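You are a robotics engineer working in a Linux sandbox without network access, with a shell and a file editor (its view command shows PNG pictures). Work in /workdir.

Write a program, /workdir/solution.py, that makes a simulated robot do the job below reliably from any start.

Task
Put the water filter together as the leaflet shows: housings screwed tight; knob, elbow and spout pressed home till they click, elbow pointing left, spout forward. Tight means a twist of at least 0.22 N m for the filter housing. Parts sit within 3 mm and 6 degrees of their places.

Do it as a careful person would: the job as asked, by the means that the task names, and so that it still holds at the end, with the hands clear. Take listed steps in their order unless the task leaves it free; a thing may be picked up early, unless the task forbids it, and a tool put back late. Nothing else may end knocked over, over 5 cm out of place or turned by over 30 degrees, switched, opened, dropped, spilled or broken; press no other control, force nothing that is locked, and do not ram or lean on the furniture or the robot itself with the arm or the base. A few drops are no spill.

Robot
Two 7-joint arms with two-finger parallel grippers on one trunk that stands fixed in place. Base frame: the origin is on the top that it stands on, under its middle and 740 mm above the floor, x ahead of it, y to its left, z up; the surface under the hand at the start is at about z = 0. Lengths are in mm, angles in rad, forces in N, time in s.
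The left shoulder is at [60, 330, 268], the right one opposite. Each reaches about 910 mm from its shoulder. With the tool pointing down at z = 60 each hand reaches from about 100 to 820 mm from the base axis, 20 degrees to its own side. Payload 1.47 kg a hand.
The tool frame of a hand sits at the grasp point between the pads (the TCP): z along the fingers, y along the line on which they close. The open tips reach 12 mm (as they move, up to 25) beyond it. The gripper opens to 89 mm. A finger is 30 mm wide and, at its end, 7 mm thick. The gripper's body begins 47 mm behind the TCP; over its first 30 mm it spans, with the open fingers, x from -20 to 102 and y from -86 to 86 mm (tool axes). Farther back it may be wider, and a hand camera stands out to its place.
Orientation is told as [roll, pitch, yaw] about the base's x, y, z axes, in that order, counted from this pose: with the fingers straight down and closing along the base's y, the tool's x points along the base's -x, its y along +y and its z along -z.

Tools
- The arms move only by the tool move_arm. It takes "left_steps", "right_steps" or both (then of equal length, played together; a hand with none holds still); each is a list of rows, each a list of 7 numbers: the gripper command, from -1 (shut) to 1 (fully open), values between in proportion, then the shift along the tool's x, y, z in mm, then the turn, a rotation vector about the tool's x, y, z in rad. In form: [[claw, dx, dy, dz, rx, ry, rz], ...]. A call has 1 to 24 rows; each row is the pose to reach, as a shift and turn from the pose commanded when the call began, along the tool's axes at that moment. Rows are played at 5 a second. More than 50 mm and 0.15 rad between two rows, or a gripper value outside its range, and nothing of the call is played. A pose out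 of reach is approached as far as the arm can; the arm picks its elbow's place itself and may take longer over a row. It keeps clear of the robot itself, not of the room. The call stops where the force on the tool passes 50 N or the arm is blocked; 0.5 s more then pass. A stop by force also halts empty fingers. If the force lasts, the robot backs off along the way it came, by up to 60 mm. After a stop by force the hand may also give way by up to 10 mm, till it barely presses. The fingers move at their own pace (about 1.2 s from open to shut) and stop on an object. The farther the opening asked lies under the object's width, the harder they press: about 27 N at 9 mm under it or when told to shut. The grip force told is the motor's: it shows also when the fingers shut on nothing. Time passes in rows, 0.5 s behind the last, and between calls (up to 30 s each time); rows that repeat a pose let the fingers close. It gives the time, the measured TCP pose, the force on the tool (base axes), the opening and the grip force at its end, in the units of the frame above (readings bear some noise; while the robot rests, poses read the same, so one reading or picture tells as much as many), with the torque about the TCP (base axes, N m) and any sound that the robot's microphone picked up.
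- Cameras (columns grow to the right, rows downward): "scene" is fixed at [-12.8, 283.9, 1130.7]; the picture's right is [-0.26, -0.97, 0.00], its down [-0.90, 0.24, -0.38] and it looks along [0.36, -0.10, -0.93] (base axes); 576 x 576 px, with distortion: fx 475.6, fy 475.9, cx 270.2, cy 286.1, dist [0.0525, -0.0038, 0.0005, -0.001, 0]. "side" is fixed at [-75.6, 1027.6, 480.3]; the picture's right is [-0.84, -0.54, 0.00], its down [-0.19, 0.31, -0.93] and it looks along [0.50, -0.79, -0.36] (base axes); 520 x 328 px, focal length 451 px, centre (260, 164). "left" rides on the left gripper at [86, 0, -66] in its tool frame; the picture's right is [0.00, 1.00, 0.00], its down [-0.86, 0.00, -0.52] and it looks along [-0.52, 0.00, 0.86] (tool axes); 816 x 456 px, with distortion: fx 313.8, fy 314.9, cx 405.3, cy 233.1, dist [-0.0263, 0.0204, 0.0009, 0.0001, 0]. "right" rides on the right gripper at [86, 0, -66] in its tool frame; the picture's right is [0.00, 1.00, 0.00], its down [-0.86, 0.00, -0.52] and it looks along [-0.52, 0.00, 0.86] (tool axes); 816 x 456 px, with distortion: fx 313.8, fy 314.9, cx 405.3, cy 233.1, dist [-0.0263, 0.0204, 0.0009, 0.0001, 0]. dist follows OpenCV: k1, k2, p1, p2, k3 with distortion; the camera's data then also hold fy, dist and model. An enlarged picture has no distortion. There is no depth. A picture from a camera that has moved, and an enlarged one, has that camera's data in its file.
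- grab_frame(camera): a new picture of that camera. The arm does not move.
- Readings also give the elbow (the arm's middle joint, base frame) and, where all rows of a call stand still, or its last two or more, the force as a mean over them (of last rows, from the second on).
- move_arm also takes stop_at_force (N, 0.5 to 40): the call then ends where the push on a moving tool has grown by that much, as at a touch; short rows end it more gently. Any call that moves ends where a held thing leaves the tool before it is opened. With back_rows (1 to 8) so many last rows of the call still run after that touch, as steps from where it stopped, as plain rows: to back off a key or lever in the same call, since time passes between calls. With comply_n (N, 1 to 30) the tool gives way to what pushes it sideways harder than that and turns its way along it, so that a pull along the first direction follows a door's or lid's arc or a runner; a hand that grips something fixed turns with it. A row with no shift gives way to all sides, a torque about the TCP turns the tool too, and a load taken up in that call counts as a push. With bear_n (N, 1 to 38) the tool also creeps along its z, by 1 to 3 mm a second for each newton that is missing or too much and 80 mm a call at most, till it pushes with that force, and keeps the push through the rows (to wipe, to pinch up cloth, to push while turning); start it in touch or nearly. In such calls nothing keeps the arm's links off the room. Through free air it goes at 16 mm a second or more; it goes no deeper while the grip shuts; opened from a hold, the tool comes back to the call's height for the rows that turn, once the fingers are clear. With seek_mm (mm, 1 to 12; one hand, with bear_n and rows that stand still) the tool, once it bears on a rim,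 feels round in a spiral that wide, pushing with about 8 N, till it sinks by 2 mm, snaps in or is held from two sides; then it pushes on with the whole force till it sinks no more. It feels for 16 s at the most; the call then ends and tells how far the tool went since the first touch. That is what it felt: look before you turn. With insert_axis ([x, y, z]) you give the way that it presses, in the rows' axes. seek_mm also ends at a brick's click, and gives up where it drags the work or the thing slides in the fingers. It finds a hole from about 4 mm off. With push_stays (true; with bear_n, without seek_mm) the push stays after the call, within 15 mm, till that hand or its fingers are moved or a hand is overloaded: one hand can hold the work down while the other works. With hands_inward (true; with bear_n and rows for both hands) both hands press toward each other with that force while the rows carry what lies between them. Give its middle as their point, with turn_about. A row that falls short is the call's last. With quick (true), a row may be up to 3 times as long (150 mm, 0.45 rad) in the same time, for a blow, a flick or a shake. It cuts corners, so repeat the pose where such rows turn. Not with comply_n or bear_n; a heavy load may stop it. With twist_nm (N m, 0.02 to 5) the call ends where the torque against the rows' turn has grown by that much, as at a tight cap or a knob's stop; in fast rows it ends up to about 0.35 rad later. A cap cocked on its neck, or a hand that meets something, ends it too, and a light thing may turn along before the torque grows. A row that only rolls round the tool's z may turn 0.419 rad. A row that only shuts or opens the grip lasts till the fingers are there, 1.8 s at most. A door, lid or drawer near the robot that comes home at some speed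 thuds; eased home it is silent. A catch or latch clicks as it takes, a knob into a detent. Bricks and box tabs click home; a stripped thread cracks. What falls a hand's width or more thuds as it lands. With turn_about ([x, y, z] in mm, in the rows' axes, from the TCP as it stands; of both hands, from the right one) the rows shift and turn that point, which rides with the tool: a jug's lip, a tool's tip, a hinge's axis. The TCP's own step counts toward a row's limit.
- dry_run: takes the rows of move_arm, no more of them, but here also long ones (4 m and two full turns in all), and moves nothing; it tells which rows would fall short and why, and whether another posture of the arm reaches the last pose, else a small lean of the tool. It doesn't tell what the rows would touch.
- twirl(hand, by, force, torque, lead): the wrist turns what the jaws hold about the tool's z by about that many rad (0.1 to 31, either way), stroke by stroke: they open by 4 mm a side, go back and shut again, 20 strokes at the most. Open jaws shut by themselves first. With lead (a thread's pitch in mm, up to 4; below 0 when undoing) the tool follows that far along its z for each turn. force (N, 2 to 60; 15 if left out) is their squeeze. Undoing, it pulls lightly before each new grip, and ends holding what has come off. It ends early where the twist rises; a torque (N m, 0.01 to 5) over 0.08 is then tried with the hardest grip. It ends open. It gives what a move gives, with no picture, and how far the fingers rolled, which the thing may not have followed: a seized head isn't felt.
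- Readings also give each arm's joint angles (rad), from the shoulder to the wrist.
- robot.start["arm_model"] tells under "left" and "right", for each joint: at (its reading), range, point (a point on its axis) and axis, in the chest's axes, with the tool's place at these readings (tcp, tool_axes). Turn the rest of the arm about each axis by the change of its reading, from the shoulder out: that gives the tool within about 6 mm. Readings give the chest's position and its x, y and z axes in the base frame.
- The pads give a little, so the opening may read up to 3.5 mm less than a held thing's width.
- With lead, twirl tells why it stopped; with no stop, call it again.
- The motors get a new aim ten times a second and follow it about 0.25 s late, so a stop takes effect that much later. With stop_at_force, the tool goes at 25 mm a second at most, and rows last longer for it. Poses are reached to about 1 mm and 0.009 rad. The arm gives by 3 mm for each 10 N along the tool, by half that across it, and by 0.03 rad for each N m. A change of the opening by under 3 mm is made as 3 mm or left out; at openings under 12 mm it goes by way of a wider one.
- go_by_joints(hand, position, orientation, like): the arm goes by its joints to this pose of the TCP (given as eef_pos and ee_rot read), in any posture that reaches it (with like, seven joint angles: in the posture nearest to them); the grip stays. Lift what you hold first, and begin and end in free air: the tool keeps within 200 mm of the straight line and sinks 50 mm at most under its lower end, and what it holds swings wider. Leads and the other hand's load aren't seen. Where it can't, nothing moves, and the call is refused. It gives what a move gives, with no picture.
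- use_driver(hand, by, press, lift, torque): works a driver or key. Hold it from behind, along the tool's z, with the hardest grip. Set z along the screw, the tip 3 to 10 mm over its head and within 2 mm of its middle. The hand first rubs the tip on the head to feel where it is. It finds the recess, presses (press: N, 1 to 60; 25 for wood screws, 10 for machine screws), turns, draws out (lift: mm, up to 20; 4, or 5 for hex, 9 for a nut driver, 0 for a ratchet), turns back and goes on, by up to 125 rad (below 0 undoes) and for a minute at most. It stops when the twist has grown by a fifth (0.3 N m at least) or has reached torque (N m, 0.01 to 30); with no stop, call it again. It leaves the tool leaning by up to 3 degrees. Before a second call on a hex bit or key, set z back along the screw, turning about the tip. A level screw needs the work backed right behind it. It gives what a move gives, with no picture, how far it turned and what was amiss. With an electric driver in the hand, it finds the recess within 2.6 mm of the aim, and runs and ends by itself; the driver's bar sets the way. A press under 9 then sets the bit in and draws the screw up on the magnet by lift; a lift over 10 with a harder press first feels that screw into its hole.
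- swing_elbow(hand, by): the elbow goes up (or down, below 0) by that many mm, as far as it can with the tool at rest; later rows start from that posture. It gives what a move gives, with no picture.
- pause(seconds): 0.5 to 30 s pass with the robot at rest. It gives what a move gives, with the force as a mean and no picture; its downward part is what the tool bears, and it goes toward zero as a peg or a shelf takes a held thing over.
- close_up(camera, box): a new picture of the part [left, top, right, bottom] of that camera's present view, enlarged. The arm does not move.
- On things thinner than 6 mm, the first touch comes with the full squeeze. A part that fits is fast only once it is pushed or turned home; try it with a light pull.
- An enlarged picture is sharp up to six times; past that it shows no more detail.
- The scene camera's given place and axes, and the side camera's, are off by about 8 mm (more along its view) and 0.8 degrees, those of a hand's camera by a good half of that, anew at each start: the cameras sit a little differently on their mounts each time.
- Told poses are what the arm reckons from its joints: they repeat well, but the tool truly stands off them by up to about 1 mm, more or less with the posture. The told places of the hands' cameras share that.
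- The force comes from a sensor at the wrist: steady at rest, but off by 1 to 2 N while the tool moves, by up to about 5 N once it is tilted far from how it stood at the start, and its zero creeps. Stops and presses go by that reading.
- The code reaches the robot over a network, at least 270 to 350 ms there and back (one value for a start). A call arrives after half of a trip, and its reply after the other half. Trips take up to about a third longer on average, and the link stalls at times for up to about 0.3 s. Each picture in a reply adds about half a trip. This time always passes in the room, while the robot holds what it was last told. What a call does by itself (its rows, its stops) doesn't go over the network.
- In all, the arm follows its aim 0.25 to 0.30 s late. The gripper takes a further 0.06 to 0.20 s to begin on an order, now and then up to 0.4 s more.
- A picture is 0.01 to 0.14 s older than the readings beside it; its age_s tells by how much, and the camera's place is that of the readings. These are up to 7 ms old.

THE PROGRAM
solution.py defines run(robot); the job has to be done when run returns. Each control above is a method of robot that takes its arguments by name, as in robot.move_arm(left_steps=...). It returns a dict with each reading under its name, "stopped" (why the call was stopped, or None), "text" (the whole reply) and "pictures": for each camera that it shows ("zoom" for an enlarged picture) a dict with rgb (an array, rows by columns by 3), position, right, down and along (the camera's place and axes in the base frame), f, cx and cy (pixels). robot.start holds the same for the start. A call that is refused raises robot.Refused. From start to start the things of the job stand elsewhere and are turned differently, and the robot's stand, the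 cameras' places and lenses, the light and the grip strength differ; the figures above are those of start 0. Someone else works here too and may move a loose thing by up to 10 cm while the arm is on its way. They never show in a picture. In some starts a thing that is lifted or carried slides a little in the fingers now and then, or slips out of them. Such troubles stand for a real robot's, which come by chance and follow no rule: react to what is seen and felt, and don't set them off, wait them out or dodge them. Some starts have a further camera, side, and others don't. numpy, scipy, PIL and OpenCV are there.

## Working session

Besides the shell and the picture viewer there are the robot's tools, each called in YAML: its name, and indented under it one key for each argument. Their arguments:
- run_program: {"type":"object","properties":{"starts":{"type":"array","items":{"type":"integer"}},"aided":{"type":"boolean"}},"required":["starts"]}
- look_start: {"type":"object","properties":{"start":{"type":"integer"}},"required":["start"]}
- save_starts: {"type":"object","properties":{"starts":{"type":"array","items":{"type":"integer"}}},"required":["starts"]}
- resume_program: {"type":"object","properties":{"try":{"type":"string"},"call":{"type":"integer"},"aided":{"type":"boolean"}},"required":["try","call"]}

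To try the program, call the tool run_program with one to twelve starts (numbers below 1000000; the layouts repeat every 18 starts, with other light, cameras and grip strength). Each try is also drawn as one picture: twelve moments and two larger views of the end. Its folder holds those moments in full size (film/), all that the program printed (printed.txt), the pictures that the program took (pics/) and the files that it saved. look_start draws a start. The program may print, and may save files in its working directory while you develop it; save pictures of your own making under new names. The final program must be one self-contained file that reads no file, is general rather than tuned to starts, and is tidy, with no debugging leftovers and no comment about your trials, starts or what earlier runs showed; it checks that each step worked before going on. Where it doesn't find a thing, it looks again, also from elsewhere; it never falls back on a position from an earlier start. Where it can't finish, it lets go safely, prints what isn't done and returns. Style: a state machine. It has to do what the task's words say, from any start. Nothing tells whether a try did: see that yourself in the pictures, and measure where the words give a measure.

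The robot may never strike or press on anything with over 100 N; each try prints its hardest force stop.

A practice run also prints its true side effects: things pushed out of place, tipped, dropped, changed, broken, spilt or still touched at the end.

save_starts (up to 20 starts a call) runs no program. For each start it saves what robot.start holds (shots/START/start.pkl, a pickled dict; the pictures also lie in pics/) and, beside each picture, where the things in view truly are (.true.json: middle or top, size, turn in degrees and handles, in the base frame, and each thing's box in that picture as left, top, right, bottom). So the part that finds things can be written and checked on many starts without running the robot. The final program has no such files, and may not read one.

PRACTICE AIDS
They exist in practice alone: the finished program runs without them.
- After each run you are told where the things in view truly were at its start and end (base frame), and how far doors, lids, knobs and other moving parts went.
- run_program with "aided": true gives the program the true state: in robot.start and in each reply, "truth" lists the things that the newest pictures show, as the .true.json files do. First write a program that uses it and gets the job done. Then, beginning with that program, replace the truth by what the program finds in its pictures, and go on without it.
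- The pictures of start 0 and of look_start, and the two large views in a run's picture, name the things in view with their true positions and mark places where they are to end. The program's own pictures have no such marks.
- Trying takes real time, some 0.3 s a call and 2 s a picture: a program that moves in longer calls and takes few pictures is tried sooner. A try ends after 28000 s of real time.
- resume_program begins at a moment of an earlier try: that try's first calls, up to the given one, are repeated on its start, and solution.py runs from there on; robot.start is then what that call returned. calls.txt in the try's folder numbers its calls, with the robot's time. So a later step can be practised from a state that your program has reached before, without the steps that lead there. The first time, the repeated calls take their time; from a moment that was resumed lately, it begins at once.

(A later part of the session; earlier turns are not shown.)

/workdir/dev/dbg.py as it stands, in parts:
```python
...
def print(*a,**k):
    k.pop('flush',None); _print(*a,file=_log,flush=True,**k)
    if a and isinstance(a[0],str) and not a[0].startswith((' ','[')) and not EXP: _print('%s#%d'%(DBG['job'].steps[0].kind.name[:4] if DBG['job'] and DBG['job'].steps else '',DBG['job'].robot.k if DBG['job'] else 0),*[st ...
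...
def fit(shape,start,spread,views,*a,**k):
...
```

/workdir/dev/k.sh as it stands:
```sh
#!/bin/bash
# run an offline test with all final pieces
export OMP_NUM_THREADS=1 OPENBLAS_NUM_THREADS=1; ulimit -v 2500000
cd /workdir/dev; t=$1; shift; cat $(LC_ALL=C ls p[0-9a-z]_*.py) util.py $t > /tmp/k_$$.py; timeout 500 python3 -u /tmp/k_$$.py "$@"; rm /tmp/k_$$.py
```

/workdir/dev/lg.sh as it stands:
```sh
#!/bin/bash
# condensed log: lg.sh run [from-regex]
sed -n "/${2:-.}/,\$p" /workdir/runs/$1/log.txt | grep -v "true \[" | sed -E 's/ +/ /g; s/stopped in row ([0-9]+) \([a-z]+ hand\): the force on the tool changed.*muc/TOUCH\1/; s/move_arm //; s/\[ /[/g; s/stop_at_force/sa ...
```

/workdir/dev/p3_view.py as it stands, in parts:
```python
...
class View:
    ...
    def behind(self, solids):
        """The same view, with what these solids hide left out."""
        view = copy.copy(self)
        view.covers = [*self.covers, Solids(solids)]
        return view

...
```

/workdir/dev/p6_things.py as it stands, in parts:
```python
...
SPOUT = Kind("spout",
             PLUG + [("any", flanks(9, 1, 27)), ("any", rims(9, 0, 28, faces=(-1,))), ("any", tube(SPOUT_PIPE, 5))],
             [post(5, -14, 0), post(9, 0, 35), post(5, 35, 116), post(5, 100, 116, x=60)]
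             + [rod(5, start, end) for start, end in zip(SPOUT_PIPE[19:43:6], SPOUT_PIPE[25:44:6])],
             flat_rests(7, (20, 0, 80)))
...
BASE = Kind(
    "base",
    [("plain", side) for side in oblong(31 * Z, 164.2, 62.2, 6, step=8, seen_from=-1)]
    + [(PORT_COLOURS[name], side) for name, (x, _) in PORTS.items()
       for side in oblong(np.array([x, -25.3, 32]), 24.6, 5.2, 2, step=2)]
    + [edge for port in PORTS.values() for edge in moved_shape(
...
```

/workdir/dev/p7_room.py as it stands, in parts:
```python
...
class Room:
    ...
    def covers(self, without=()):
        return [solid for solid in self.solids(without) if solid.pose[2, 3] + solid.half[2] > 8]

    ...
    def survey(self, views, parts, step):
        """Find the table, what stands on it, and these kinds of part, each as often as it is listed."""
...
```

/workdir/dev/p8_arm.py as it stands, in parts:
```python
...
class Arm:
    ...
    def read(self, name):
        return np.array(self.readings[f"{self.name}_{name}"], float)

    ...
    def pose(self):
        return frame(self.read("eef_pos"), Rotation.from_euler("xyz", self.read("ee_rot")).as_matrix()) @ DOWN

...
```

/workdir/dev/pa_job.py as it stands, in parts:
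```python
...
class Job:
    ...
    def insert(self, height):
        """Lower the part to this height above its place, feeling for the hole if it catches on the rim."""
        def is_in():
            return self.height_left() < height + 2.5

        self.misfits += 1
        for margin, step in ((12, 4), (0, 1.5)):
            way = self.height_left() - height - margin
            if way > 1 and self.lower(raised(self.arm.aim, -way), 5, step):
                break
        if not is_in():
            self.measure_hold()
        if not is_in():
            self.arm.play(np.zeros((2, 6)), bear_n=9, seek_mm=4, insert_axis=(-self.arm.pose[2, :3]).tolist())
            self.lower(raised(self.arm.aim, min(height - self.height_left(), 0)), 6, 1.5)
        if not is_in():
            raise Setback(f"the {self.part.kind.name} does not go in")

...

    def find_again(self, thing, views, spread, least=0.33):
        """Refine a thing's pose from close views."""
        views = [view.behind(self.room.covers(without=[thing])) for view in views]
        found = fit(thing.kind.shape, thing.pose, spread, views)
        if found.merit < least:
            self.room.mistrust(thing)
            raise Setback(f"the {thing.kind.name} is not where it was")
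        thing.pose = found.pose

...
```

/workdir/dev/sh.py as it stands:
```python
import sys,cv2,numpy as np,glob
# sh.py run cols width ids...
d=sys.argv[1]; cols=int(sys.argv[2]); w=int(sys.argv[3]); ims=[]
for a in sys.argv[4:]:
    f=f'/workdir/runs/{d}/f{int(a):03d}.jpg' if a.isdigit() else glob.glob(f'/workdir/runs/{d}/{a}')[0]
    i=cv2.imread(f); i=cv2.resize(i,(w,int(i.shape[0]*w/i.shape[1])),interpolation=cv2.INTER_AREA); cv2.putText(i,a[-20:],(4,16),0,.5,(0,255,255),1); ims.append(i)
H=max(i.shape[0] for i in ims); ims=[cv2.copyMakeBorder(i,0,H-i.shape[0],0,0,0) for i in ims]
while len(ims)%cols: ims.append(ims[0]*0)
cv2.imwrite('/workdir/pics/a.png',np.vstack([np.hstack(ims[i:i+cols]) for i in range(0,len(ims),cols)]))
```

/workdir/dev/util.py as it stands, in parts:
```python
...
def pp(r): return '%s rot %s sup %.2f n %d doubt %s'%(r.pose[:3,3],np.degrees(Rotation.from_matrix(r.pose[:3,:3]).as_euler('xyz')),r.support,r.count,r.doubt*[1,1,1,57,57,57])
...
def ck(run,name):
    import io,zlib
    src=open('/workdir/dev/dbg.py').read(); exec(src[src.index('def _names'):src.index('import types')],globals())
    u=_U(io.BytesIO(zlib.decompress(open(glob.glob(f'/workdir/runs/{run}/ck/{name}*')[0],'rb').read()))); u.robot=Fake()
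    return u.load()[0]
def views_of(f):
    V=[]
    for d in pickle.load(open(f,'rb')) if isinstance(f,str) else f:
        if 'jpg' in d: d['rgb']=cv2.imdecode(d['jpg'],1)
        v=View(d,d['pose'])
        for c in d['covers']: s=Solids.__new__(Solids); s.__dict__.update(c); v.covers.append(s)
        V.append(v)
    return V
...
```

```bash
cd /workdir/dev; ./lg.sh 023_start0 "^\[1303 " | sed -n '1,14p'; ./lg.sh 023_start0 "^\[1389 " | sed -n '1,/^\[1931/p' | grep -v "CHOOSE\|INSPECT\|RELEASE\|CARRY" | awk '/bear_n.: 4/{n++; if(n>3 && $0 !~ /stopped/) next} {print}' | sed 's/find_again/fa/; s/measure_hold/mh/' | cut -c1-140 | grep -v "^ fit.*-> \[4[89][0-9.]* 7[0-9.]* -[01]" 
```

```text
[1303 t2442 cpu320] ALIGN left seal
 fit 49 find_again m0.61 n216 moved [-1.1 2. 0.9] [0.2 0. -0.1] -> [488.3 80.6 0.9] [0. -0.2 93.4]
 fit 50 find_again m0.61 n216 moved [-0. 0. 0.9] [0.2 0. 0. ] -> [488.3 80.6 0.9] [0. -0.2 93.4]
 fit 51 measure_hold m0.41 n41 moved [0.1 -0.4 -0.9] [0.5 0.5 0. ] -> [491.6 176.6 118.5] [-0.3 0.7 -56.4]
 fit 52 find_again m0.68 n392 moved [-0.1 -0.1 0.2] [0.3 0.2 -0.1] -> [488.2 80.5 0.2] [0.2 -0.3 93.3]
 fit 53 find_again m0.67 n390 moved [-0. -0. 0.2] [0.3 0.2 -0. ] -> [488.2 80.4 0.2] [0.1 -0.3 93.3]
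 fit 54 measure_hold m0.39 n39 moved [-0.2 0.2 0.9] [0.3 0.6 -0. ] -> [491. 179.1 79.2] [-0.3 0.9 -56.6]
[1313 t2452 cpu320] DROP left seal
 #1314 {'saf': 4} at [492.2 177.8 74.8] op 6.0 F[0.2 0.2 0. ] T[-0.01, 0.02, -0.03] 
 #1319 {'saf': 14} at [469.9 163.3 68. ] op 52.0 F[0.1 0.2 0.1] T[0.0, -0.01, -0.01] 
[1319 t2464 cpu320] RELEASE left seal
[1321 t2466 cpu321] VERIFY left seal
 fit 55 find_again m0.27 n24 moved [0.5 -0.1 0. ] [0.7 -0.2 -0. ] -> [469.9 164.2 32.7] [0.6 0.9 -56.7]
verify: the seal is not where it was
[1389 t2588 cpu338] ALIGN left sediment cartridge
 fit 60 mh m0.44 n70 moved [-0.5 0. -0.3] [0.7 0.6 0. ] -> [482.2 -7.2 188.3] [0. -1.4 123.6]
 fit 61 fa m0.66 n493 moved [-0.1 -0.9 0.7] [-0.2 -0. 0. ] -> [490.1 77.6 0.7] [-0. 0.2 93.4]
 fit 62 fa m0.66 n495 moved [0. -0. 0.8] [-0.2 -0. 0. ] -> [490.1 77.6 0.8] [-0. 0.2 93.4]
 fit 63 mh m0.42 n68 moved [1. -1. 0.6] [1. 0.5 -0. ] -> [482.5 -7.6 146.5] [0.1 -0.9 123.6]
[1399 t2598 cpu339] SLIDE left sediment cartridge
 #1400 {'saf': 5} at [480.4 -6. 144.3] op 36.7 F[-0.2 0. 0.9] T[0.13, -0.01, -0.01] 
 #1401 {'saf': 5} at [480.4 -5.5 131.2] op 36.7 F[-0.9 2.3 0.2] T[0.31, 0.03, 0.0] 
 #1402 {'saf': 4} at [480.4 -6.5 129.7] op 36.7 F[-0.2 0.2 0.5] T[0.11, 0.0, -0.01] TOUCH5h 
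[1405 t2607 cpu339] VERIFY left sediment cartridge
 fit 64 fa m0.38 n65 moved [0.2 0.5 0. ] [0.7 0.1 0. ] -> [481.4 -7.4 47.1] [-0.2 -0.4 123.4]
 chose left carbon cartridge [268.1 348.9 0.2] [-0.6 0.2 -179.9] grip cost 3.0 rise 46.0
[1407 t2609 cpu340] APPROACH left carbon cartridge
 fit 65 fa m0.52 n72 moved [-0.8 -1. 1.4] [-0.1 -0.3 -0. ] -> [267.3 347.9 1.6] [-0.6 0.5 -179.9]
 fit 66 fa m0.56 n138 moved [1.1 -0. 1.4] [0. 0.2 0. ] -> [268.3 347.9 3. ] [-0.6 0.3 -179.9]
[1414 t2618 cpu341] GRIP left carbon cartridge
 #1416 {'saf': 6} at [273.1 347.1 82.4] op 52.0 F[-0.3 -0.3 0. ] T[0.03, -0.06, -0.02] 
 to base [476.1 76.9 46.8] [-0. -0.2 -71.6]
[1421 t2632 cpu341] ALIGN left carbon cartridge
 fit 67 fa m0.64 n191 moved [-1.5 2.8 0.9] [-0.1 0. -0.3] -> [488.6 80.4 0.9] [0. 0.1 93.2]
 fit 68 fa m0.65 n188 moved [-0.1 0.2 1.1] [-0.1 -0. -0. ] -> [488.5 80.6 1.1] [-0. 0.1 93.2]
 fit 69 mh m0.34 n55 moved [-0.1 1.3 -9.8] [-4.1 -0.7 -0. ] -> [475.7 78.9 169.2] [-0.8 -4.2 -71.5]
 fit 70 fa m0.63 n359 moved [-0.3 -0.1 1.9] [-0.1 -0. 0.2] -> [488.2 80.5 1.9] [-0. 0.1 93.3]
 fit 71 fa m0.61 n350 moved [-0. 0.1 1.9] [-0.1 0. -0. ] -> [488.2 80.6 1.9] [0. 0.1 93.3]
 fit 72 mh m0.37 n62 moved [-0.9 1.8 -7.1] [-1.7 -0.9 0. ] -> [473.7 80.8 130.3] [0.4 -2.4 -72.1]
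[1431 t2643 cpu342] SLIDE left carbon cartridge
 #1432 {'saf': 5} at [475.7 78.7 161.3] op 37.6 F[-0.2 0. 2.8] T[0.01, 0.0, -0.01] 
 #1433 {'saf': 5} at [475.9 78.8 161.3] op 37.6 F[-0.4 -0.3 0.3] T[0.03, -0.02, -0.01] TOUCH4h 
 fit 73 mh m0.38 n63 moved [0. 0.3 -2.2] [2.3 0.8 0. ] -> [475. 81.3 125. ] [0.1 2.8 -71.5]
 #1436 {'bear_n': 9, 'seek_mm': 4} at [475.5 77.1 145.4] op 37.6 F[0. 0.5 0.4] T[0.04, 0.0, 0.0] stopped in row 2 (left hand): it sank and b
 #1437 {'saf': 6} at [475.5 77.1 145.4] op 37.6 F[-0.2 0.5 0.1] T[0.06, 0.03, -0.01] 
 #1438 {'saf': 4} at [475.5 77.2 145.4] op 37.6 F[0. 0.1 0.3] T[0.04, 0.02, -0.01] TOUCH4h 
[1441 t2661 cpu342] VERIFY left carbon cartridge
 fit 74 fa m0.43 n68 moved [-0. 0.4 -2.6] [1. 0.8 -0. ] -> [474.2 80.2 45.3] [-0.5 1.1 -71.7]
 chose left mineral cartridge [333.4 363.4 0.1] [-0.1 0.7 149.9] grip cost 0.0 rise 39.0
[1443 t2662 cpu344] APPROACH left mineral cartridge
 fit 75 fa m0.54 n88 moved [-0.5 -0.3 1.1] [0.1 0.3 -0. ] -> [332.9 363.1 1.2] [0. 0.4 149.9]
 fit 76 fa m0.54 n164 moved [0.2 -0.3 1.9] [0.1 0.4 -0. ] -> [333.1 362.8 3.1] [0.1 -0. 149.9]
[1450 t2674 cpu344] GRIP left mineral cartridge
 #1452 {'saf': 6} at [333.4 363.5 86.1] op 52.0 F[-0.1 -0.3 0.1] T[0.07, -0.04, -0.01] 
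 to base [469.3 164.7 47.8] [-0. -0.1 -86.7]
[1456 t2687 cpu344] ALIGN left mineral cartridge
 fit 79 mh m0.51 n83 moved [-0. -0.8 -0.3] [-0.4 -0.1 0. ] -> [469.6 163.9 190.6] [-0. -0.4 -86.8]
 fit 82 mh m0.50 n81 moved [-0.1 0.1 0.1] [0. -0. 0.] -> [469.6 163.4 146.2] [0.3 0. -86.3]
[1466 t2696 cpu345] SLIDE left mineral cartridge
 #1467 {'saf': 5} at [470.5 163.6 142.7] op 38.1 F[0.2 -0.3 -0.6] T[0.02, -0.01, -0.01] 
 #1468 {'saf': 5} at [470.5 163.1 130.6] op 38.1 F[0.1 -0.3 -0.8] T[0.04, 0.0, -0.01] 
 #1469 {'saf': 4} at [470.5 162.9 128. ] op 38.1 F[-0.1 -0.3 0.5] T[0.02, -0.02, -0.01] TOUCH6h 
[1472 t2706 cpu345] VERIFY left mineral cartridge
 fit 83 fa m0.48 n79 moved [0.1 -0.4 -1.2] [-0.1 0. 0. ] -> [470.1 162.6 44.3] [-0.1 -0.1 -86.5]
 chose right housing [353.3 -187.3 2.8] [-0. -0.7 -135. ] grip cost 0.0 rise 42.0
[1476 t2713 cpu350] APPROACH right housing
 fit 84 fa m0.47 n75 moved [1.5 0.6 0.6] [0.8 -0.9 0. ] -> [354.8 -186.8 3.4] [0.1 0.5 -135. ]
 fit 85 fa m0.50 n146 moved [0.1 0.1 0. ] [0.1 -0.1 -0. ] -> [354.9 -186.7 3.4] [0.1 0.7 -135. ]
[1484 t2729 cpu351] GRIP right housing
 #1486 {'saf': 6} at [354. -187.1 99.5] op 70.0 F[1.2 -0.9 0.7] T[0.12, 0.15, 0.01] 
 to base [480.3 -6.7 36. ] [0.1 -0. 138.5]
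[1491 t2744 cpu351] ALIGN right housing
 fit 86 fa m0.56 n364 moved [2.4 -2.2 0.5] [-0.1 -0. 0.3] -> [491.5 76.8 0.5] [-0. 0.1 93.7]
 fit 87 fa m0.54 n312 moved [0. -0.1 0.5] [-0.1 -0.1 0. ] -> [491.5 76.7 0.5] [-0.1 0.1 93.8]
 fit 88 mh m0.49 n78 moved [-0.4 0.7 0.8] [0.1 0.3 0. ] -> [480.1 -6.9 275.2] [0.4 -0.3 138.7]
 fit 89 fa m0.59 n590 moved [-0.1 0.7 0.9] [-0.2 -0.2 -0. ] -> [491.4 77.4 0.9] [-0.1 0.2 93.7]
 fit 90 fa m0.58 n608 moved [0. 0.1 1. ] [-0.2 -0.2 -0. ] -> [491.4 77.5 1. ] [-0.1 0.2 93.7]
 fit 91 mh m0.53 n84 moved [0.1 -0.1 0.3] [0. -0.1 0. ] -> [482.4 -8.1 233.5] [0. 0.1 138.7]
[1501 t2754 cpu352] SCREW right housing
 #1502 {'saf': 5} at [483.5 -8.1 154.2] op 55.3 F[1.4 -0.5 -0.2] T[0.05, 0.19, 0.01] 
 #1503 {'saf': 5} at [484. -7.4 142.3] op 55.3 F[1.2 -0.8 -0.1] T[0.1, 0.16, 0.03] 
 #1504 {'saf': 4} at [482.9 -7.2 138.7] op 55.3 F[-1.3 -0.9 1.2] T[0.12, 0.17, 0.01] TOUCH4 
 #1508 {'bear_n': 4, 'twist_nm': 0.1} at [482.2 -8.1 139.3] op 55.6 F[-3.3 -3.2 4.4] T[0.08, 0.1, 0.04] 
 #1512 {'bear_n': 4, 'twist_nm': 0.1} at [482. -7.7 138.1] op 55.9 F[-4.7 -5.1 4.5] T[-0.16, 0.16, 0.05] 
 #1516 {'bear_n': 4, 'twist_nm': 0.1} at [482.2 -7.6 138.7] op 54.7 F[-5.4 -6. 3. ] T[-0.02, 0.09, 0.05] 
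 #1544 {'bear_n': 4, 'twist_nm': 0.1} at [483.7 -5. 133.7] op 55.3 F[3.6 2.7 0.9] T[0.06, -0.11, -0.16] stopped in row 8 (right hand): the t
 #1548 {'bear_n': 4, 'twist_nm': 0.1} at [482.9 -6.6 134.4] op 55.3 F[2.1 1.5 2.3] T[-0.72, 0.72, -0.14] stopped in row 2 (right hand): the 
[1558 t2876 cpu352] VERIFY right housing
 fit 92 fa m0.52 n83 moved [-0.1 0.4 -0.6] [-0.1 -0.1 0. ] -> [482.8 -7.7 37.2] [0.1 0.4 138.7]
 chose right housing [454.3 -188.2 0.4] [-0. -0.1 165. ] grip cost 3.0 rise 64.0
[1560 t2877 cpu358] APPROACH right housing
 fit 93 fa m0.56 n81 moved [-0.8 -0.3 1.4] [0.8 0. -0. ] -> [453.5 -188.5 1.8] [-0.8 -0.3 165. ]
 fit 94 fa m0.63 n168 moved [0.2 0.2 0.6] [0.2 -0. -0. ] -> [453.7 -188.3 2.4] [-0.9 -0.3 165. ]
[1567 t2890 cpu358] GRIP right housing
 #1569 {'saf': 6} at [451.8 -189.2 83. ] op 70.4 F[1.4 -0.6 0.7] T[0.09, 0.23, 0.03] 
 to base [477.4 76.7 37.5] [-0. 0.3 123.7]
[1574 t2904 cpu359] ALIGN right housing
 fit 97 mh m0.47 n67 moved [-0.1 0.2 1.9] [-0.8 0.4 -0. ] -> [477.1 76.7 261.9] [0.9 0.7 123.8]
 fit 98 fa m0.63 n570 moved [0.2 -0.3 0.5] [-0.1 -0.2 0.1] -> [491.4 77.1 0.5] [-0.2 0.2 93.6]
 fit 99 fa m0.61 n526 moved [0. -0.2 0.2] [-0.2 -0.1 -0. ] -> [491.4 76.9 0.2] [-0.1 0.2 93.6]
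 fit 100 mh m0.45 n65 moved [0.2 -0.1 0. ] [-0.2 -0.3 0. ] -> [477.2 76.7 216.2] [-0.5 0.5 123.4]
[1584 t2914 cpu359] SCREW right housing
 #1585 {'saf': 5} at [475.3 78.1 136.5] op 54.7 F[1.6 -0.9 -0.2] T[0.13, 0.24, -0.02] 
 #1586 {'saf': 5} at [475.2 78.7 124.6] op 54.4 F[1.7 -0.6 -0.3] T[0.16, 0.22, -0.01] 
 #1587 {'saf': 4} at [475.8 79.7 122.7] op 54.4 F[3.9 0.3 -0.3] T[-0.01, 0.42, -0.02] TOUCH3 
 chose right housing [477.1 77.1 43.5] [0. -0.2 -56.4] grip cost 0.0 rise 42.0
[1589 t2926 cpu360] APPROACH right housing
 fit 101 fa m0.55 n87 moved [-0.7 1.8 -1.1] [0.9 0.3 0. ] -> [476.4 78.9 42.4] [0.3 0.7 -56.4]
 fit 102 fa m0.56 n162 moved [-0. 0. 0.2] [0.2 0.2 0. ] -> [476.4 78.9 42.5] [0.2 0.9 -56.4]
[1596 t2937 cpu360] GRIP right housing
 #1598 {'saf': 6} at [477. 77.2 139.1] op 70.0 F[1.7 -1. 0.6] T[0.13, 0.23, 0.02] 
[1599 t2944 cpu360] SCREW right housing
 #1600 {'saf': 4} at [477. 77.5 139.7] op 54.7 F[1.7 -0.7 1.2] T[0.1, 0.24, 0.01] TOUCH4 
 #1648 {'bear_n': 4, 'twist_nm': 0.1} at [475.9 78.8 129.4] op 54.7 F[-0.1 -1.3 0.7] T[0.3, -0.13, -0.11] stopped in row 8 (right hand): the
 #1652 {'bear_n': 4, 'twist_nm': 0.1} at [474.6 76.5 134.3] op 54.7 F[2.7 -3.1 0.9] T[0.83, -0.36, -0.07] stopped in row 2 (right hand): the
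[1662 t3083 cpu360] VERIFY right housing
 fit 103 fa m0.39 n63 moved [-0.8 0. -0.9] [0.4 -1.8 0. ] -> [476.5 76.1 35.7] [1.7 -0.9 -56.4]
 chose right housing [244.5 -339.2 26.1] [-0. 88.3 69.1] grip cost 3.0 rise 64.0
[1664 t3084 cpu362] APPROACH right housing
 fit 104 fa m0.34 n58 moved [-0.1 0.9 0.4] [-0.3 0.1 0. ] -> [244.4 -338.3 26.5] [0. 88.6 69.1]
 fit 105 fa m0.40 n122 moved [2.6 -0.4 1.8] [-0.3 0.1 0.9] -> [247. -338.7 28.3] [-0.2 88.9 69.8]
[1672 t3098 cpu362] GRIP right housing
 #1674 {'saf': 6} at [274.6 -263.4 33. ] op 70.0 F[1.5 -1.3 1.2] T[0.22, -0.01, -0.24] 
 to base [472. 160.9 36.4] [0. -0.2 -56.4]
[1679 t3117 cpu363] ALIGN right housing
 fit 107 fa m0.59 n220 moved [-0.1 0. 0.2] [-0.1 0. 0. ] -> [486.6 77.5 0.2] [0. 0.1 93.5]
 fit 108 mh m0.36 n60 moved [0.5 -0.8 -0.6] [2.8 1.5 -0. ] -> [472.4 160.5 259.2] [0.1 2.8 -56.4]
 fit 109 fa m0.62 n319 moved [0. -0. 0.1] [-0. 0.1 -0.1] -> [486.6 77.4 0.1] [0.1 0. 93.4]
 fit 111 mh m0.36 n60 moved [-1. 1.2 0.9] [-0.7 -0.6 0. ] -> [466.6 163.7 216.3] [0.3 -0.6 -56.5]
[1689 t3128 cpu363] SCREW right housing
 #1690 {'saf': 5} at [466.4 162.9 137.5] op 55.9 F[1.8 -1.1 -0.2] T[0.18, 0.27, -0.02] 
 #1691 {'saf': 5} at [466.4 162.6 125.8] op 55.9 F[1.9 -1. -0.1] T[0.2, 0.25, -0.01] 
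 #1692 {'saf': 4} at [467.1 162.7 123.9] op 55.9 F[4.3 -0.1 0.1] T[0.15, 0.34, -0.02] TOUCH4 
 chose right housing [468.3 160. 43.2] [-0.1 -0. -56.6] grip cost 0.0 rise 42.0
[1694 t3140 cpu364] APPROACH right housing
 fit 112 fa m0.47 n75 moved [-1.6 2.4 -0.8] [0.7 0.3 -0. ] -> [466.7 162.4 42.4] [0. 0.7 -56.6]
 fit 113 fa m0.53 n154 moved [0.4 -0.1 -0.1] [0.1 -0. -0. ] -> [467.1 162.3 42.3] [0.1 0.9 -56.6]
[1701 t3147 cpu364] GRIP right housing
 #1703 {'saf': 6} at [468.1 160.9 138.4] op 70.0 F[2. -1. 0.9] T[0.15, 0.28, 0.02] 
[1704 t3153 cpu364] SCREW right housing
 #1705 {'saf': 4} at [468.1 160.8 138.4] op 55.9 F[1.9 -1.1 1.3] T[0.16, 0.28, 0.03] TOUCH4 
 #1745 {'bear_n': 4, 'twist_nm': 0.1} at [466. 160.9 132.5] op 54.7 F[4.4 3.9 0.7] T[-0.02, 0.59, -0.11] stopped in row 7 (right hand): the 
[1751 t3258 cpu364] VERIFY right housing
 fit 114 fa m0.49 n78 moved [-1.2 0.8 -0.1] [0.6 -1.2 0. ] -> [466.5 162.2 36.3] [1.3 -0.2 -56.6]
 chose right elbow [351.8 -282.3 15.2] [0.4 0.1 -93.3] grip cost 2.5 rise 32.0
[1753 t3259 cpu365] APPROACH right elbow
 fit 115 fa m0.52 n52 moved [0.9 2.4 0.6] [-0.2 -0.1 0.1] -> [352.7 -279.8 15.8] [0.4 -0. -93.3]
 fit 116 fa m0.66 n129 moved [-0.8 -1.8 3.1] [-0.4 0.1 1.6] -> [351.9 -281.7 18.9] [0.3 -0.4 -91.6]
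[1760 t3269 cpu365] GRIP right elbow
 #1762 {'saf': 6} at [351.7 -286.1 57.1] op 32.0 F[1.3 -0.7 0.6] T[0.08, 0.18, 0.06] 
 to base [481.6 -70.1 48.1] [-0. -0. -86.6]
[1767 t3281 cpu365] ALIGN right elbow
 fit 117 fa m0.71 n159 moved [-2.5 0.2 0.4] [-0.1 0. 1. ] -> [484.2 77.6 0.4] [0. 0.1 94.4]
 fit 118 fa m0.69 n173 moved [-0.1 0.1 0.3] [-0.1 0. 0.1] -> [484.1 77.7 0.3] [0. 0.1 94.5]
 fit 119 mh m0.66 n79 moved [0.2 -0.4 0.7] [0.2 -0.1 -0. ] -> [481.9 -71.1 138.1] [0. 0.4 -86.4]
 fit 120 fa m0.75 n280 moved [0.1 -0. 0.3] [-0.1 0. -0. ] -> [484.2 77.7 0.3] [0. 0.1 94.4]
 fit 121 fa m0.76 n281 moved [-0. -0. 0.4] [-0.1 0. 0. ] -> [484.1 77.7 0.4] [0. 0.1 94.5]
 fit 122 mh m0.68 n81 moved [-0.1 -0.2 0.2] [0.3 0.1 0.3] -> [481.5 -70.9 94. ] [0.2 -0.1 -85.5]
[1777 t3291 cpu366] PRESS right elbow
 #1778 {'saf': 5} at [481.9 -72.2 100.9] op 18.0 F[1.4 -1. 0.5] T[0.12, 0.18, 0.06] 
 #1779 {'saf': 5} at [482.3 -72.8 98.1] op 18.0 F[1.2 -1.2 0.4] T[0.08, 0.17, 0.06] TOUCH5 
 fit 123 mh m0.72 n85 moved [0.1 0.1 -0.2] [-0.7 0.1 -0.5] -> [481.5 -68.7 80.8] [-0.3 -0.7 -86. ]
 #1782 {'bear_n': 9, 'seek_mm': 4} at [481.2 -75.2 85.8] op 18.0 F[0. 2.7 11. ] T[0.23, 0.27, 0.08] 
 #1783 {'saf': 6} at [481.3 -75.2 85.8] op 18.0 F[0.1 2.9 11.1] T[0.23, 0.24, 0.07] 
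 #1784 {'saf': 16} at [480.9 -73.8 84.5] op 18.0 F[1.5 -0.4 1.4] T[0.01, 0.19, 0.05] TOUCH8 ['snap']
[1787 t3322 cpu366] VERIFY right elbow
 fit 124 fa m0.60 n65 moved [-0.7 -0.5 -0.2] [-0.3 -0.9 0.5] -> [480.9 -70.4 48.3] [0.8 -0.5 -85. ]
 chose right spout [450.5 -287.3 23.8] [-0.2 -0. -91.4] grip cost 2.5 rise 44.0
[1789 t3323 cpu367] APPROACH right spout
 fit 125 fa m0.54 n92 moved [1.1 -3.2 -0. ] [0.3 -0.1 -0.7] -> [451.6 -290.5 23.7] [-0.1 0.3 -92.2]
 fit 126 fa m0.51 n163 moved [-0.4 0.7 -0.8] [-0.4 0.2 0.1] -> [451.2 -289.8 22.9] [-0.3 -0.1 -92.1]
[1796 t3331 cpu367] GRIP right spout
 #1798 {'saf': 6} at [452.1 -285.9 155. ] op 23.6 F[1.6 -1.3 0.7] T[0.18, 0.23, -0.03] 
 to base [458.8 223.2 48.2] [-0.1 0. 4.5]
[1803 t3344 cpu367] ALIGN right spout
 fit 127 fa m0.57 n318 moved [1.8 -0.5 0.1] [-0.3 -0.1 -0.2] -> [485.9 77.2 0.1] [-0.1 0.3 94.3]
 fit 128 fa m0.59 n307 moved [0.2 -0.2 0.6] [0.1 -0.3 -0. ] -> [486.1 77. 0.6] [-0.3 -0. 94.3]
 fit 129 mh m0.60 n100 moved [-0.5 0.6 -2.7] [-0.1 6.1 -0.7] -> [457.7 223.8 234.6] [0.2 6.2 3.7]
 fit 130 fa m0.62 n633 moved [0.3 -0.1 0.5] [0. -0.4 0. ] -> [486.4 76.9 0.5] [-0.4 0. 94.3]
 fit 131 fa m0.63 n611 moved [-0. 0. 0.6] [0. -0.3 -0. ] -> [486.4 76.9 0.6] [-0.3 0. 94.2]
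 fit 132 mh m0.53 n88 moved [0.9 0.5 1. ] [0.1 -1.3 -0.9] -> [462.1 223.3 195.6] [0.1 -1.6 3.9]
[1813 t3354 cpu368] PRESS right spout
 #1814 {'saf': 5} at [455.6 220.7 197.4] op 10.0 F[1.6 -0.9 0.1] T[0.11, 0.26, 0.07] 
 #1815 {'saf': 5} at [455.6 220.7 196.5] op 10.0 F[1.3 -1.1 1.2] T[0.12, 0.22, 0.07] TOUCH5 
 fit 133 mh m0.55 n91 moved [0.6 0.1 -1.6] [-0.1 0.1 0.9] -> [461.2 222.3 181. ] [-0.1 -0.4 4.7]
 #1818 {'bear_n': 9, 'seek_mm': 4} at [455.7 221.6 195.7] op 10.0 F[0.7 -1.9 7.7] T[-0.01, 0.32, 0.06] 
 #1819 {'saf': 6} at [455.8 221. 195.7] op 10.0 F[1.5 -1.2 1.1] T[0.08, 0.27, 0.07] TOUCH5 
press: the spout does not go in
[1819 t3378 cpu368] RECOVER right spout
[1820 t3379 cpu368] SURVEY right spout
 #1842 go_by_joints {} at [211.1 -659.8 393.7] op 0.0 F[2.3 -0.2 1. ] T[0.02, 0.28, 0.0] stopped (right hand): the held thing left the tool;
survey: stopped (right hand): the held thing left the tool; the commanded pose is now the measured one
[1842 t3411 cpu369] RECOVER right spout
[1844 t3414 cpu369] SURVEY right spout
 wall [738. 0. 0.] [0. 0. 0.] 
 holder [350.2 -285.1 19.3] [0. -0. -91.3] 
 holder [450.1 -289.4 19.3] [0. -0. -91.3] 
 wall [738. 0. 0.] [0. 0. 0.] 
 holder [350.2 -285.1 19.3] [0. -0. -91.3] 
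 holder [450.1 -289.4 19.3] [0. -0. -91.3] 
survey: the base is not to be seen
[1931 t3577 cpu443] RECOVER right spout
```

```bash
cd /workdir/dev; python3 sh.py 023_start0 3 520 15 16 55 129 133 131; ./lg.sh 023_start5 | grep -v "CHOOSE\|INSPECT\|RELEASE\|CARRY\|wall\|holder\|MAKE_R" | sed 's/find_again/fa/; s/measure_hold/mh/' | cut -c1-130 | sed -n '4,/^\[20[0-9] .*RECOVER/p' | grep -v "fa m0.[67].* n[2-5][0-9][0-9]"; ./lg.sh 023_start5 "^\[7[0-9][0-9] .*VERIFY" | head -3
```

```text
[32 t47 cpu1] SURVEY left knob
 chose right knob [242. -539.2 4.2] [0.4 -0.3 60. ] grip cost 5.1 rise 26.0
[85 t162 cpu35] APPROACH right knob
 fit 4 fa m0.65 n36 moved [0.4 0.4 -0.1] [-0. -0. 0.] -> [242.4 -538.7 4. ] [0.4 -0.3 60. ]
 fit 5 fa m0.66 n64 moved [-0.1 -0.1 0.2] [0. 0. 0.] -> [242.3 -538.8 4.2] [0.4 -0.3 60. ]
[92 t176 cpu35] GRIP right knob
 #94 {'saf': 6} at [242.9 -539.1 37.4] op 39.2 F[-0.3 0.1 0.3] T[-0.05, -0.03, 0.02] 
 to base [506.2 -294.3 35.5] [-0. 0. 96.5]
[99 t189 cpu36] ALIGN right knob
 fit 8 mh m0.27 n19 moved [0.1 -0.1 0.6] [-0.4 0. -0. ] -> [505.8 -295.6 111.1] [-0.1 0.6 96.3]
 fit 11 mh m0.36 n23 moved [0.1 0.2 0.3] [-0.5 -0. -0. ] -> [508.5 -293.4 69.1] [0.3 0.2 96.8]
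[109 t199 cpu36] PRESS right knob
 #110 {'saf': 5} at [507.6 -293.1 78.4] op 24.9 F[-0.4 0.1 0.1] T[-0.05, 0.01, 0.02] TOUCH6 
 fit 12 mh m0.27 n19 moved [0. -0.1 0.1] [-0.4 -0. -0. ] -> [508. -293.1 55.9] [-0.2 0.6 96.4]
 #113 {'bear_n': 9, 'seek_mm': 4} at [506.4 -293.5 70.1] op 24.9 F[-0.4 0.2 1.1] T[-0.03, -0.02, 0.0] stopped in row 2 (right hand
 #114 {'saf': 6} at [506.8 -293.3 70.1] op 24.9 F[-0.5 -1.2 2.5] T[-0.04, -0.05, -0.02] 
 #115 {'saf': 16} at [506.5 -293.2 69.2] op 24.9 F[-0.5 -0.3 0.1] T[-0.06, -0.06, 0.0] TOUCH8 
 #116 {'saf': 24} at [507.1 -293. 63.4] op 24.9 F[-9.3 -1.9 18.1] T[-0.1, 0.18, -0.01] 
 #117 {'saf': 32} at [506.6 -293.1 60.3] op 24.9 F[-21.3 -1.1 44.3] T[-0.19, 0.5, -0.02] ['snap']
 #118 {} at [507. -292.9 61.5] op 38.7 F[0. -0.1 0. ] T[0.0, -0.02, 0.01] ['pop']
[120 t223 cpu36] VERIFY right knob
 fit 13 fa m0.63 n35 moved [-0.8 0.1 1.5] [-0.2 -0. 0. ] -> [506.8 -293.4 37.3] [0. 0.1 96.6]
verify: the knob is not in its place
[122 t224 cpu36] RECOVER right knob
[124 t227 cpu36] SURVEY right knob
 chose right knob [507.2 -293.7 37.6] [0. -0.1 126.2] grip cost 0.0 rise 26.0
[188 t358 cpu64] APPROACH right knob
 fit 15 fa m0.45 n27 moved [-0.1 -0.5 -0.4] [0. -0. -0.] -> [507.1 -294.1 37.2] [0. -0.1 126.2]
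 fit 16 fa m0.57 n56 moved [0.1 -0.1 0.8] [0. 0.1 0. ] -> [507.2 -294.2 37.9] [0.1 -0.2 126.2]
[195 t373 cpu64] GRIP right knob
 #197 {'saf': 6} at [506.7 -294.1 66.4] op 38.7 F[0. 0. 0.5] T[0.02, -0.02, 0.0] 
[198 t378 cpu64] PRESS right knob
 #199 {'saf': 16} at [507. -294. 66.5] op 24.9 F[-0.5 0.4 2. ] T[-0.03, 0.02, 0.01] TOUCH8 
 #200 {'saf': 24} at [507.9 -294.9 60.7] op 24.9 F[-7.4 -1.9 18.8] T[-0.03, 0.14, 0.01] 
 #201 {'saf': 32} at [507.8 -295.3 57.2] op 24.9 F[-21.8 -3.2 43.6] T[-0.03, 0.39, 0.05] ['snap']
 #202 {} at [507.7 -295. 58.5] op 38.7 F[0. 0.3 0.5] T[-0.04, -0.01, 0.0] ['pop']
[204 t392 cpu64] VERIFY right knob
 fit 17 fa m0.49 n29 moved [0.3 -0. -0.4] [-0.3 0.5 0. ] -> [506.2 -293.1 36.5] [0.6 -0.2 126.2]
verify: the knob is not in its place
[206 t393 cpu64] RECOVER right knob
[746 t1359 cpu117] VERIFY right housing
 fit 104 find_again m0.30 n51 moved [0.2 -0.6 -1.3] [1.3 0.1 0. ] -> [570.2 -255.1 35.6] [-1.3 0. -173. ]
verify: the housing is not where it was
```

View /workdir/pics/a.png

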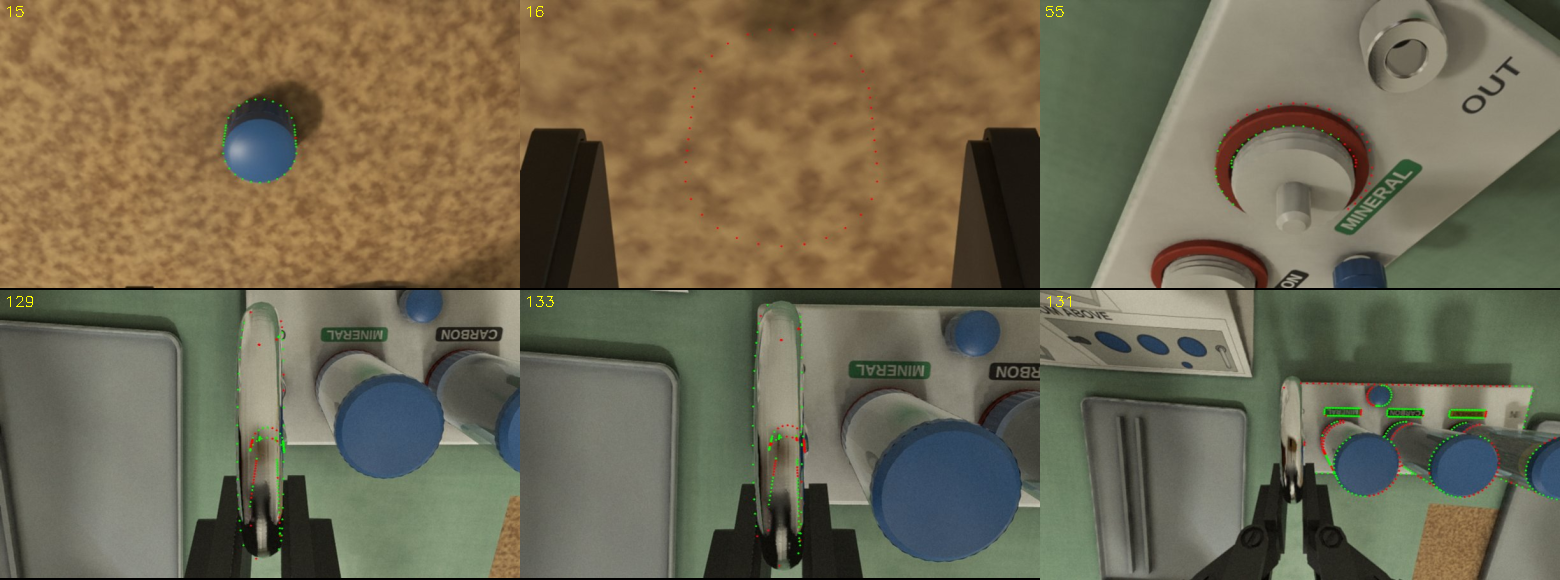

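```bash
cd /workdir/dev; ./lg.sh 023_start5 "^\[206 " | grep -v "CHOOSE\|INSPECT\|RELEASE\|CARRY\|wall\|holder\|MAKE_R" | sed 's/find_again/fa/; s/measure_hold/mh/' | cut -c1-130 | sed -n '1,/seal/p' | tail -12; grep -h "verify\|VERIFY" -A1 ../runs/023_start5/log.txt | grep fit | awk '{print $2,$4,$5}' | tr '\n' ';'; echo; python3 -c "
import json,glob
print(open(sorted(glob.glob('/workdir/shots/0/pics/*.true.json'))[0]).read()[:600])"
cat > t13.py <<'E'
import resource
J=ck('023_start0','1844_SURVEY'); R=J.room
V=views_of('/workdir/runs/023_start0/survey15.pkl'); print(len(V),resource.getrusage(0).ru_maxrss/1e3)
b=R.base
W=[v.behind(R.covers(without=[b])) for v in V]
for name,sh,vs in (('asm',b.kind.shape,W),('asm hid',b.kind.shape,[v.behind(b.solids) for v in W]),('base hid',BASE.shape,[v.behind(b.solids) for v in W])):
    print(name,pp(fit(sh,b.pose,(6,6,1,.003,.003,.04),vs,grain=.9)))
t=time.time(); R.survey(V,[SPOUT],J.step); print(time.time()-t,resource.getrusage(0).ru_maxrss/1e3,[(t.kind.name,t.pose[:3,3]) for t in R.things])
E
./k.sh t13.py
```

```text
 chose right knob [506.9 -293.7 37.7] [0. -0. 111.4] grip cost 0.0 rise 26.0
[271 t520 cpu82] APPROACH right knob
 fit 19 fa m0.49 n29 moved [-0.1 -0.4 -0.4] [0. 0. -0.] -> [506.7 -294. 37.3] [-0. -0.1 111.4]
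 fit 20 fa m0.54 n54 moved [0.2 -0.1 0.6] [0. 0. 0.] -> [507. -294.1 38. ] [-0. -0.1 111.4]
[278 t536 cpu82] GRIP right knob
 #280 {'saf': 6} at [507.3 -294.1 66.6] op 39.2 F[0.3 0.1 0.2] T[0.01, 0.03, 0.0] 
[281 t541 cpu82] PRESS right knob
 #282 {'saf': 16} at [507.1 -294.3 66.1] op 24.9 F[-0.4 -0.1 1.7] T[0.0, 0.06, 0.01] TOUCH8 
 #283 {'saf': 24} at [506.8 -294.9 63.4] op 24.4 F[0.1 -0.3 0.6] T[0.01, 0.07, -0.03] stopped in row 12 (right hand): the force on
[286 t551 cpu82] VERIFY right knob
 fit 21 fa m0.45 n27 moved [-0.1 -0. -1.2] [0.1 -0.1 -0. ] -> [506.3 -294. 36.3] [-0.1 -0.1 111.4]
 chose right seal [362.5 90.8 10.3] [0.4 -0.6 -150. ] grip cost 5.699999999999999 rise 19.0
13 m0.63 n35;17 m0.49 n29;21 m0.45 n27;30 m0.43 n34;39 m0.81 n64;48 m0.80 n60;57 m0.37 n62;66 m0.46 n74;75 m0.44 n72;84 m0.56 n87;93 m0.64 n97;104 m0.30 n51;
{"time_s": 0.0, "things": [{"name": "water filter base", "centre": [492.0, 80.0, 31.0], "size": [330.0, 126.0, 62.0], "yaw": 93.0, "tilt": 0, "foot_top_z": [0.0, 62.0], "box": [143, 164, 392, 260]}, {"name": "rubber seal", "centre": [234.0, 473.0, 15.0], "size": [58.0, 58.0, 5.0], "yaw": 0.0, "tilt": 0, "foot_top_z": [12.0, 17.0], "box": [569, -2, 626, 27]}, {"name": "sediment cartridge", "centre": [434.0, 364.0, 47.0], "size": [38.0, 38.0, 86.0], "yaw": 0.0, "tilt": 0, "foot_top_z": [4.0, 90.0], "box": [460, 159, 503, 212]}, {"name": "rubber seal", "centre": [334.0, 473.0, 15.0], "size": [58.
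15 147.828
asm [484.85  77.79  -0.21] rot [-0.34  0.   94.15] sup 0.31 n 1965 doubt [0.11 0.13 0.17 0.06 0.06 0.05]
asm hid [484.9   77.71   0.22] rot [-0.32 -0.01 94.24] sup 0.54 n 1050 doubt [0.13 0.18 0.25 0.07 0.07 0.06]
base hid [484.49  78.39   0.53] rot [-0.34  0.02 94.07] sup 0.59 n 399 doubt [0.17 0.24 0.36 0.08 0.08 0.09]
32.75159692764282 497.864 [('wall', array([738.,   0.,   0.])), ('holder', array([ 350.19, -285.07,   19.28])), ('holder', array([ 450.12, -289.38,   19.33])), ('leaflet', array([534.76, 505.93,  -1.93])), ('tray', array([332.68, 420.27,   0.73])), ('tray', array([ 351.09, -243.17,   -2.03])), ('spout', array([ 196.46, -222.92,    8.53]))]
```

```bash
cd /workdir/dev; free -m | head -3; python3 - <<'E'
import cv2,numpy as np
L=[('023_start0',30),('023_start0',33),('023_start0',69),('023_start0',64),('023_start5',104),('023_start5',8),('023_start0',126),('023_start0',105),('023_start0',108)]
I=[cv2.resize(cv2.imread(f'/workdir/runs/{r}/f{n:03d}.jpg'),(816,456))[:,150:666] for r,n in L]
cv2.imwrite('/workdir/pics/a.png',np.vstack([np.hstack(I[i:i+3]) for i in (0,3,6)]))
E
```

```text
               total        used        free      shared  buff/cache   available
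Mem:            3984         342        3401          13         471        3642
Swap:              0           0           0
```

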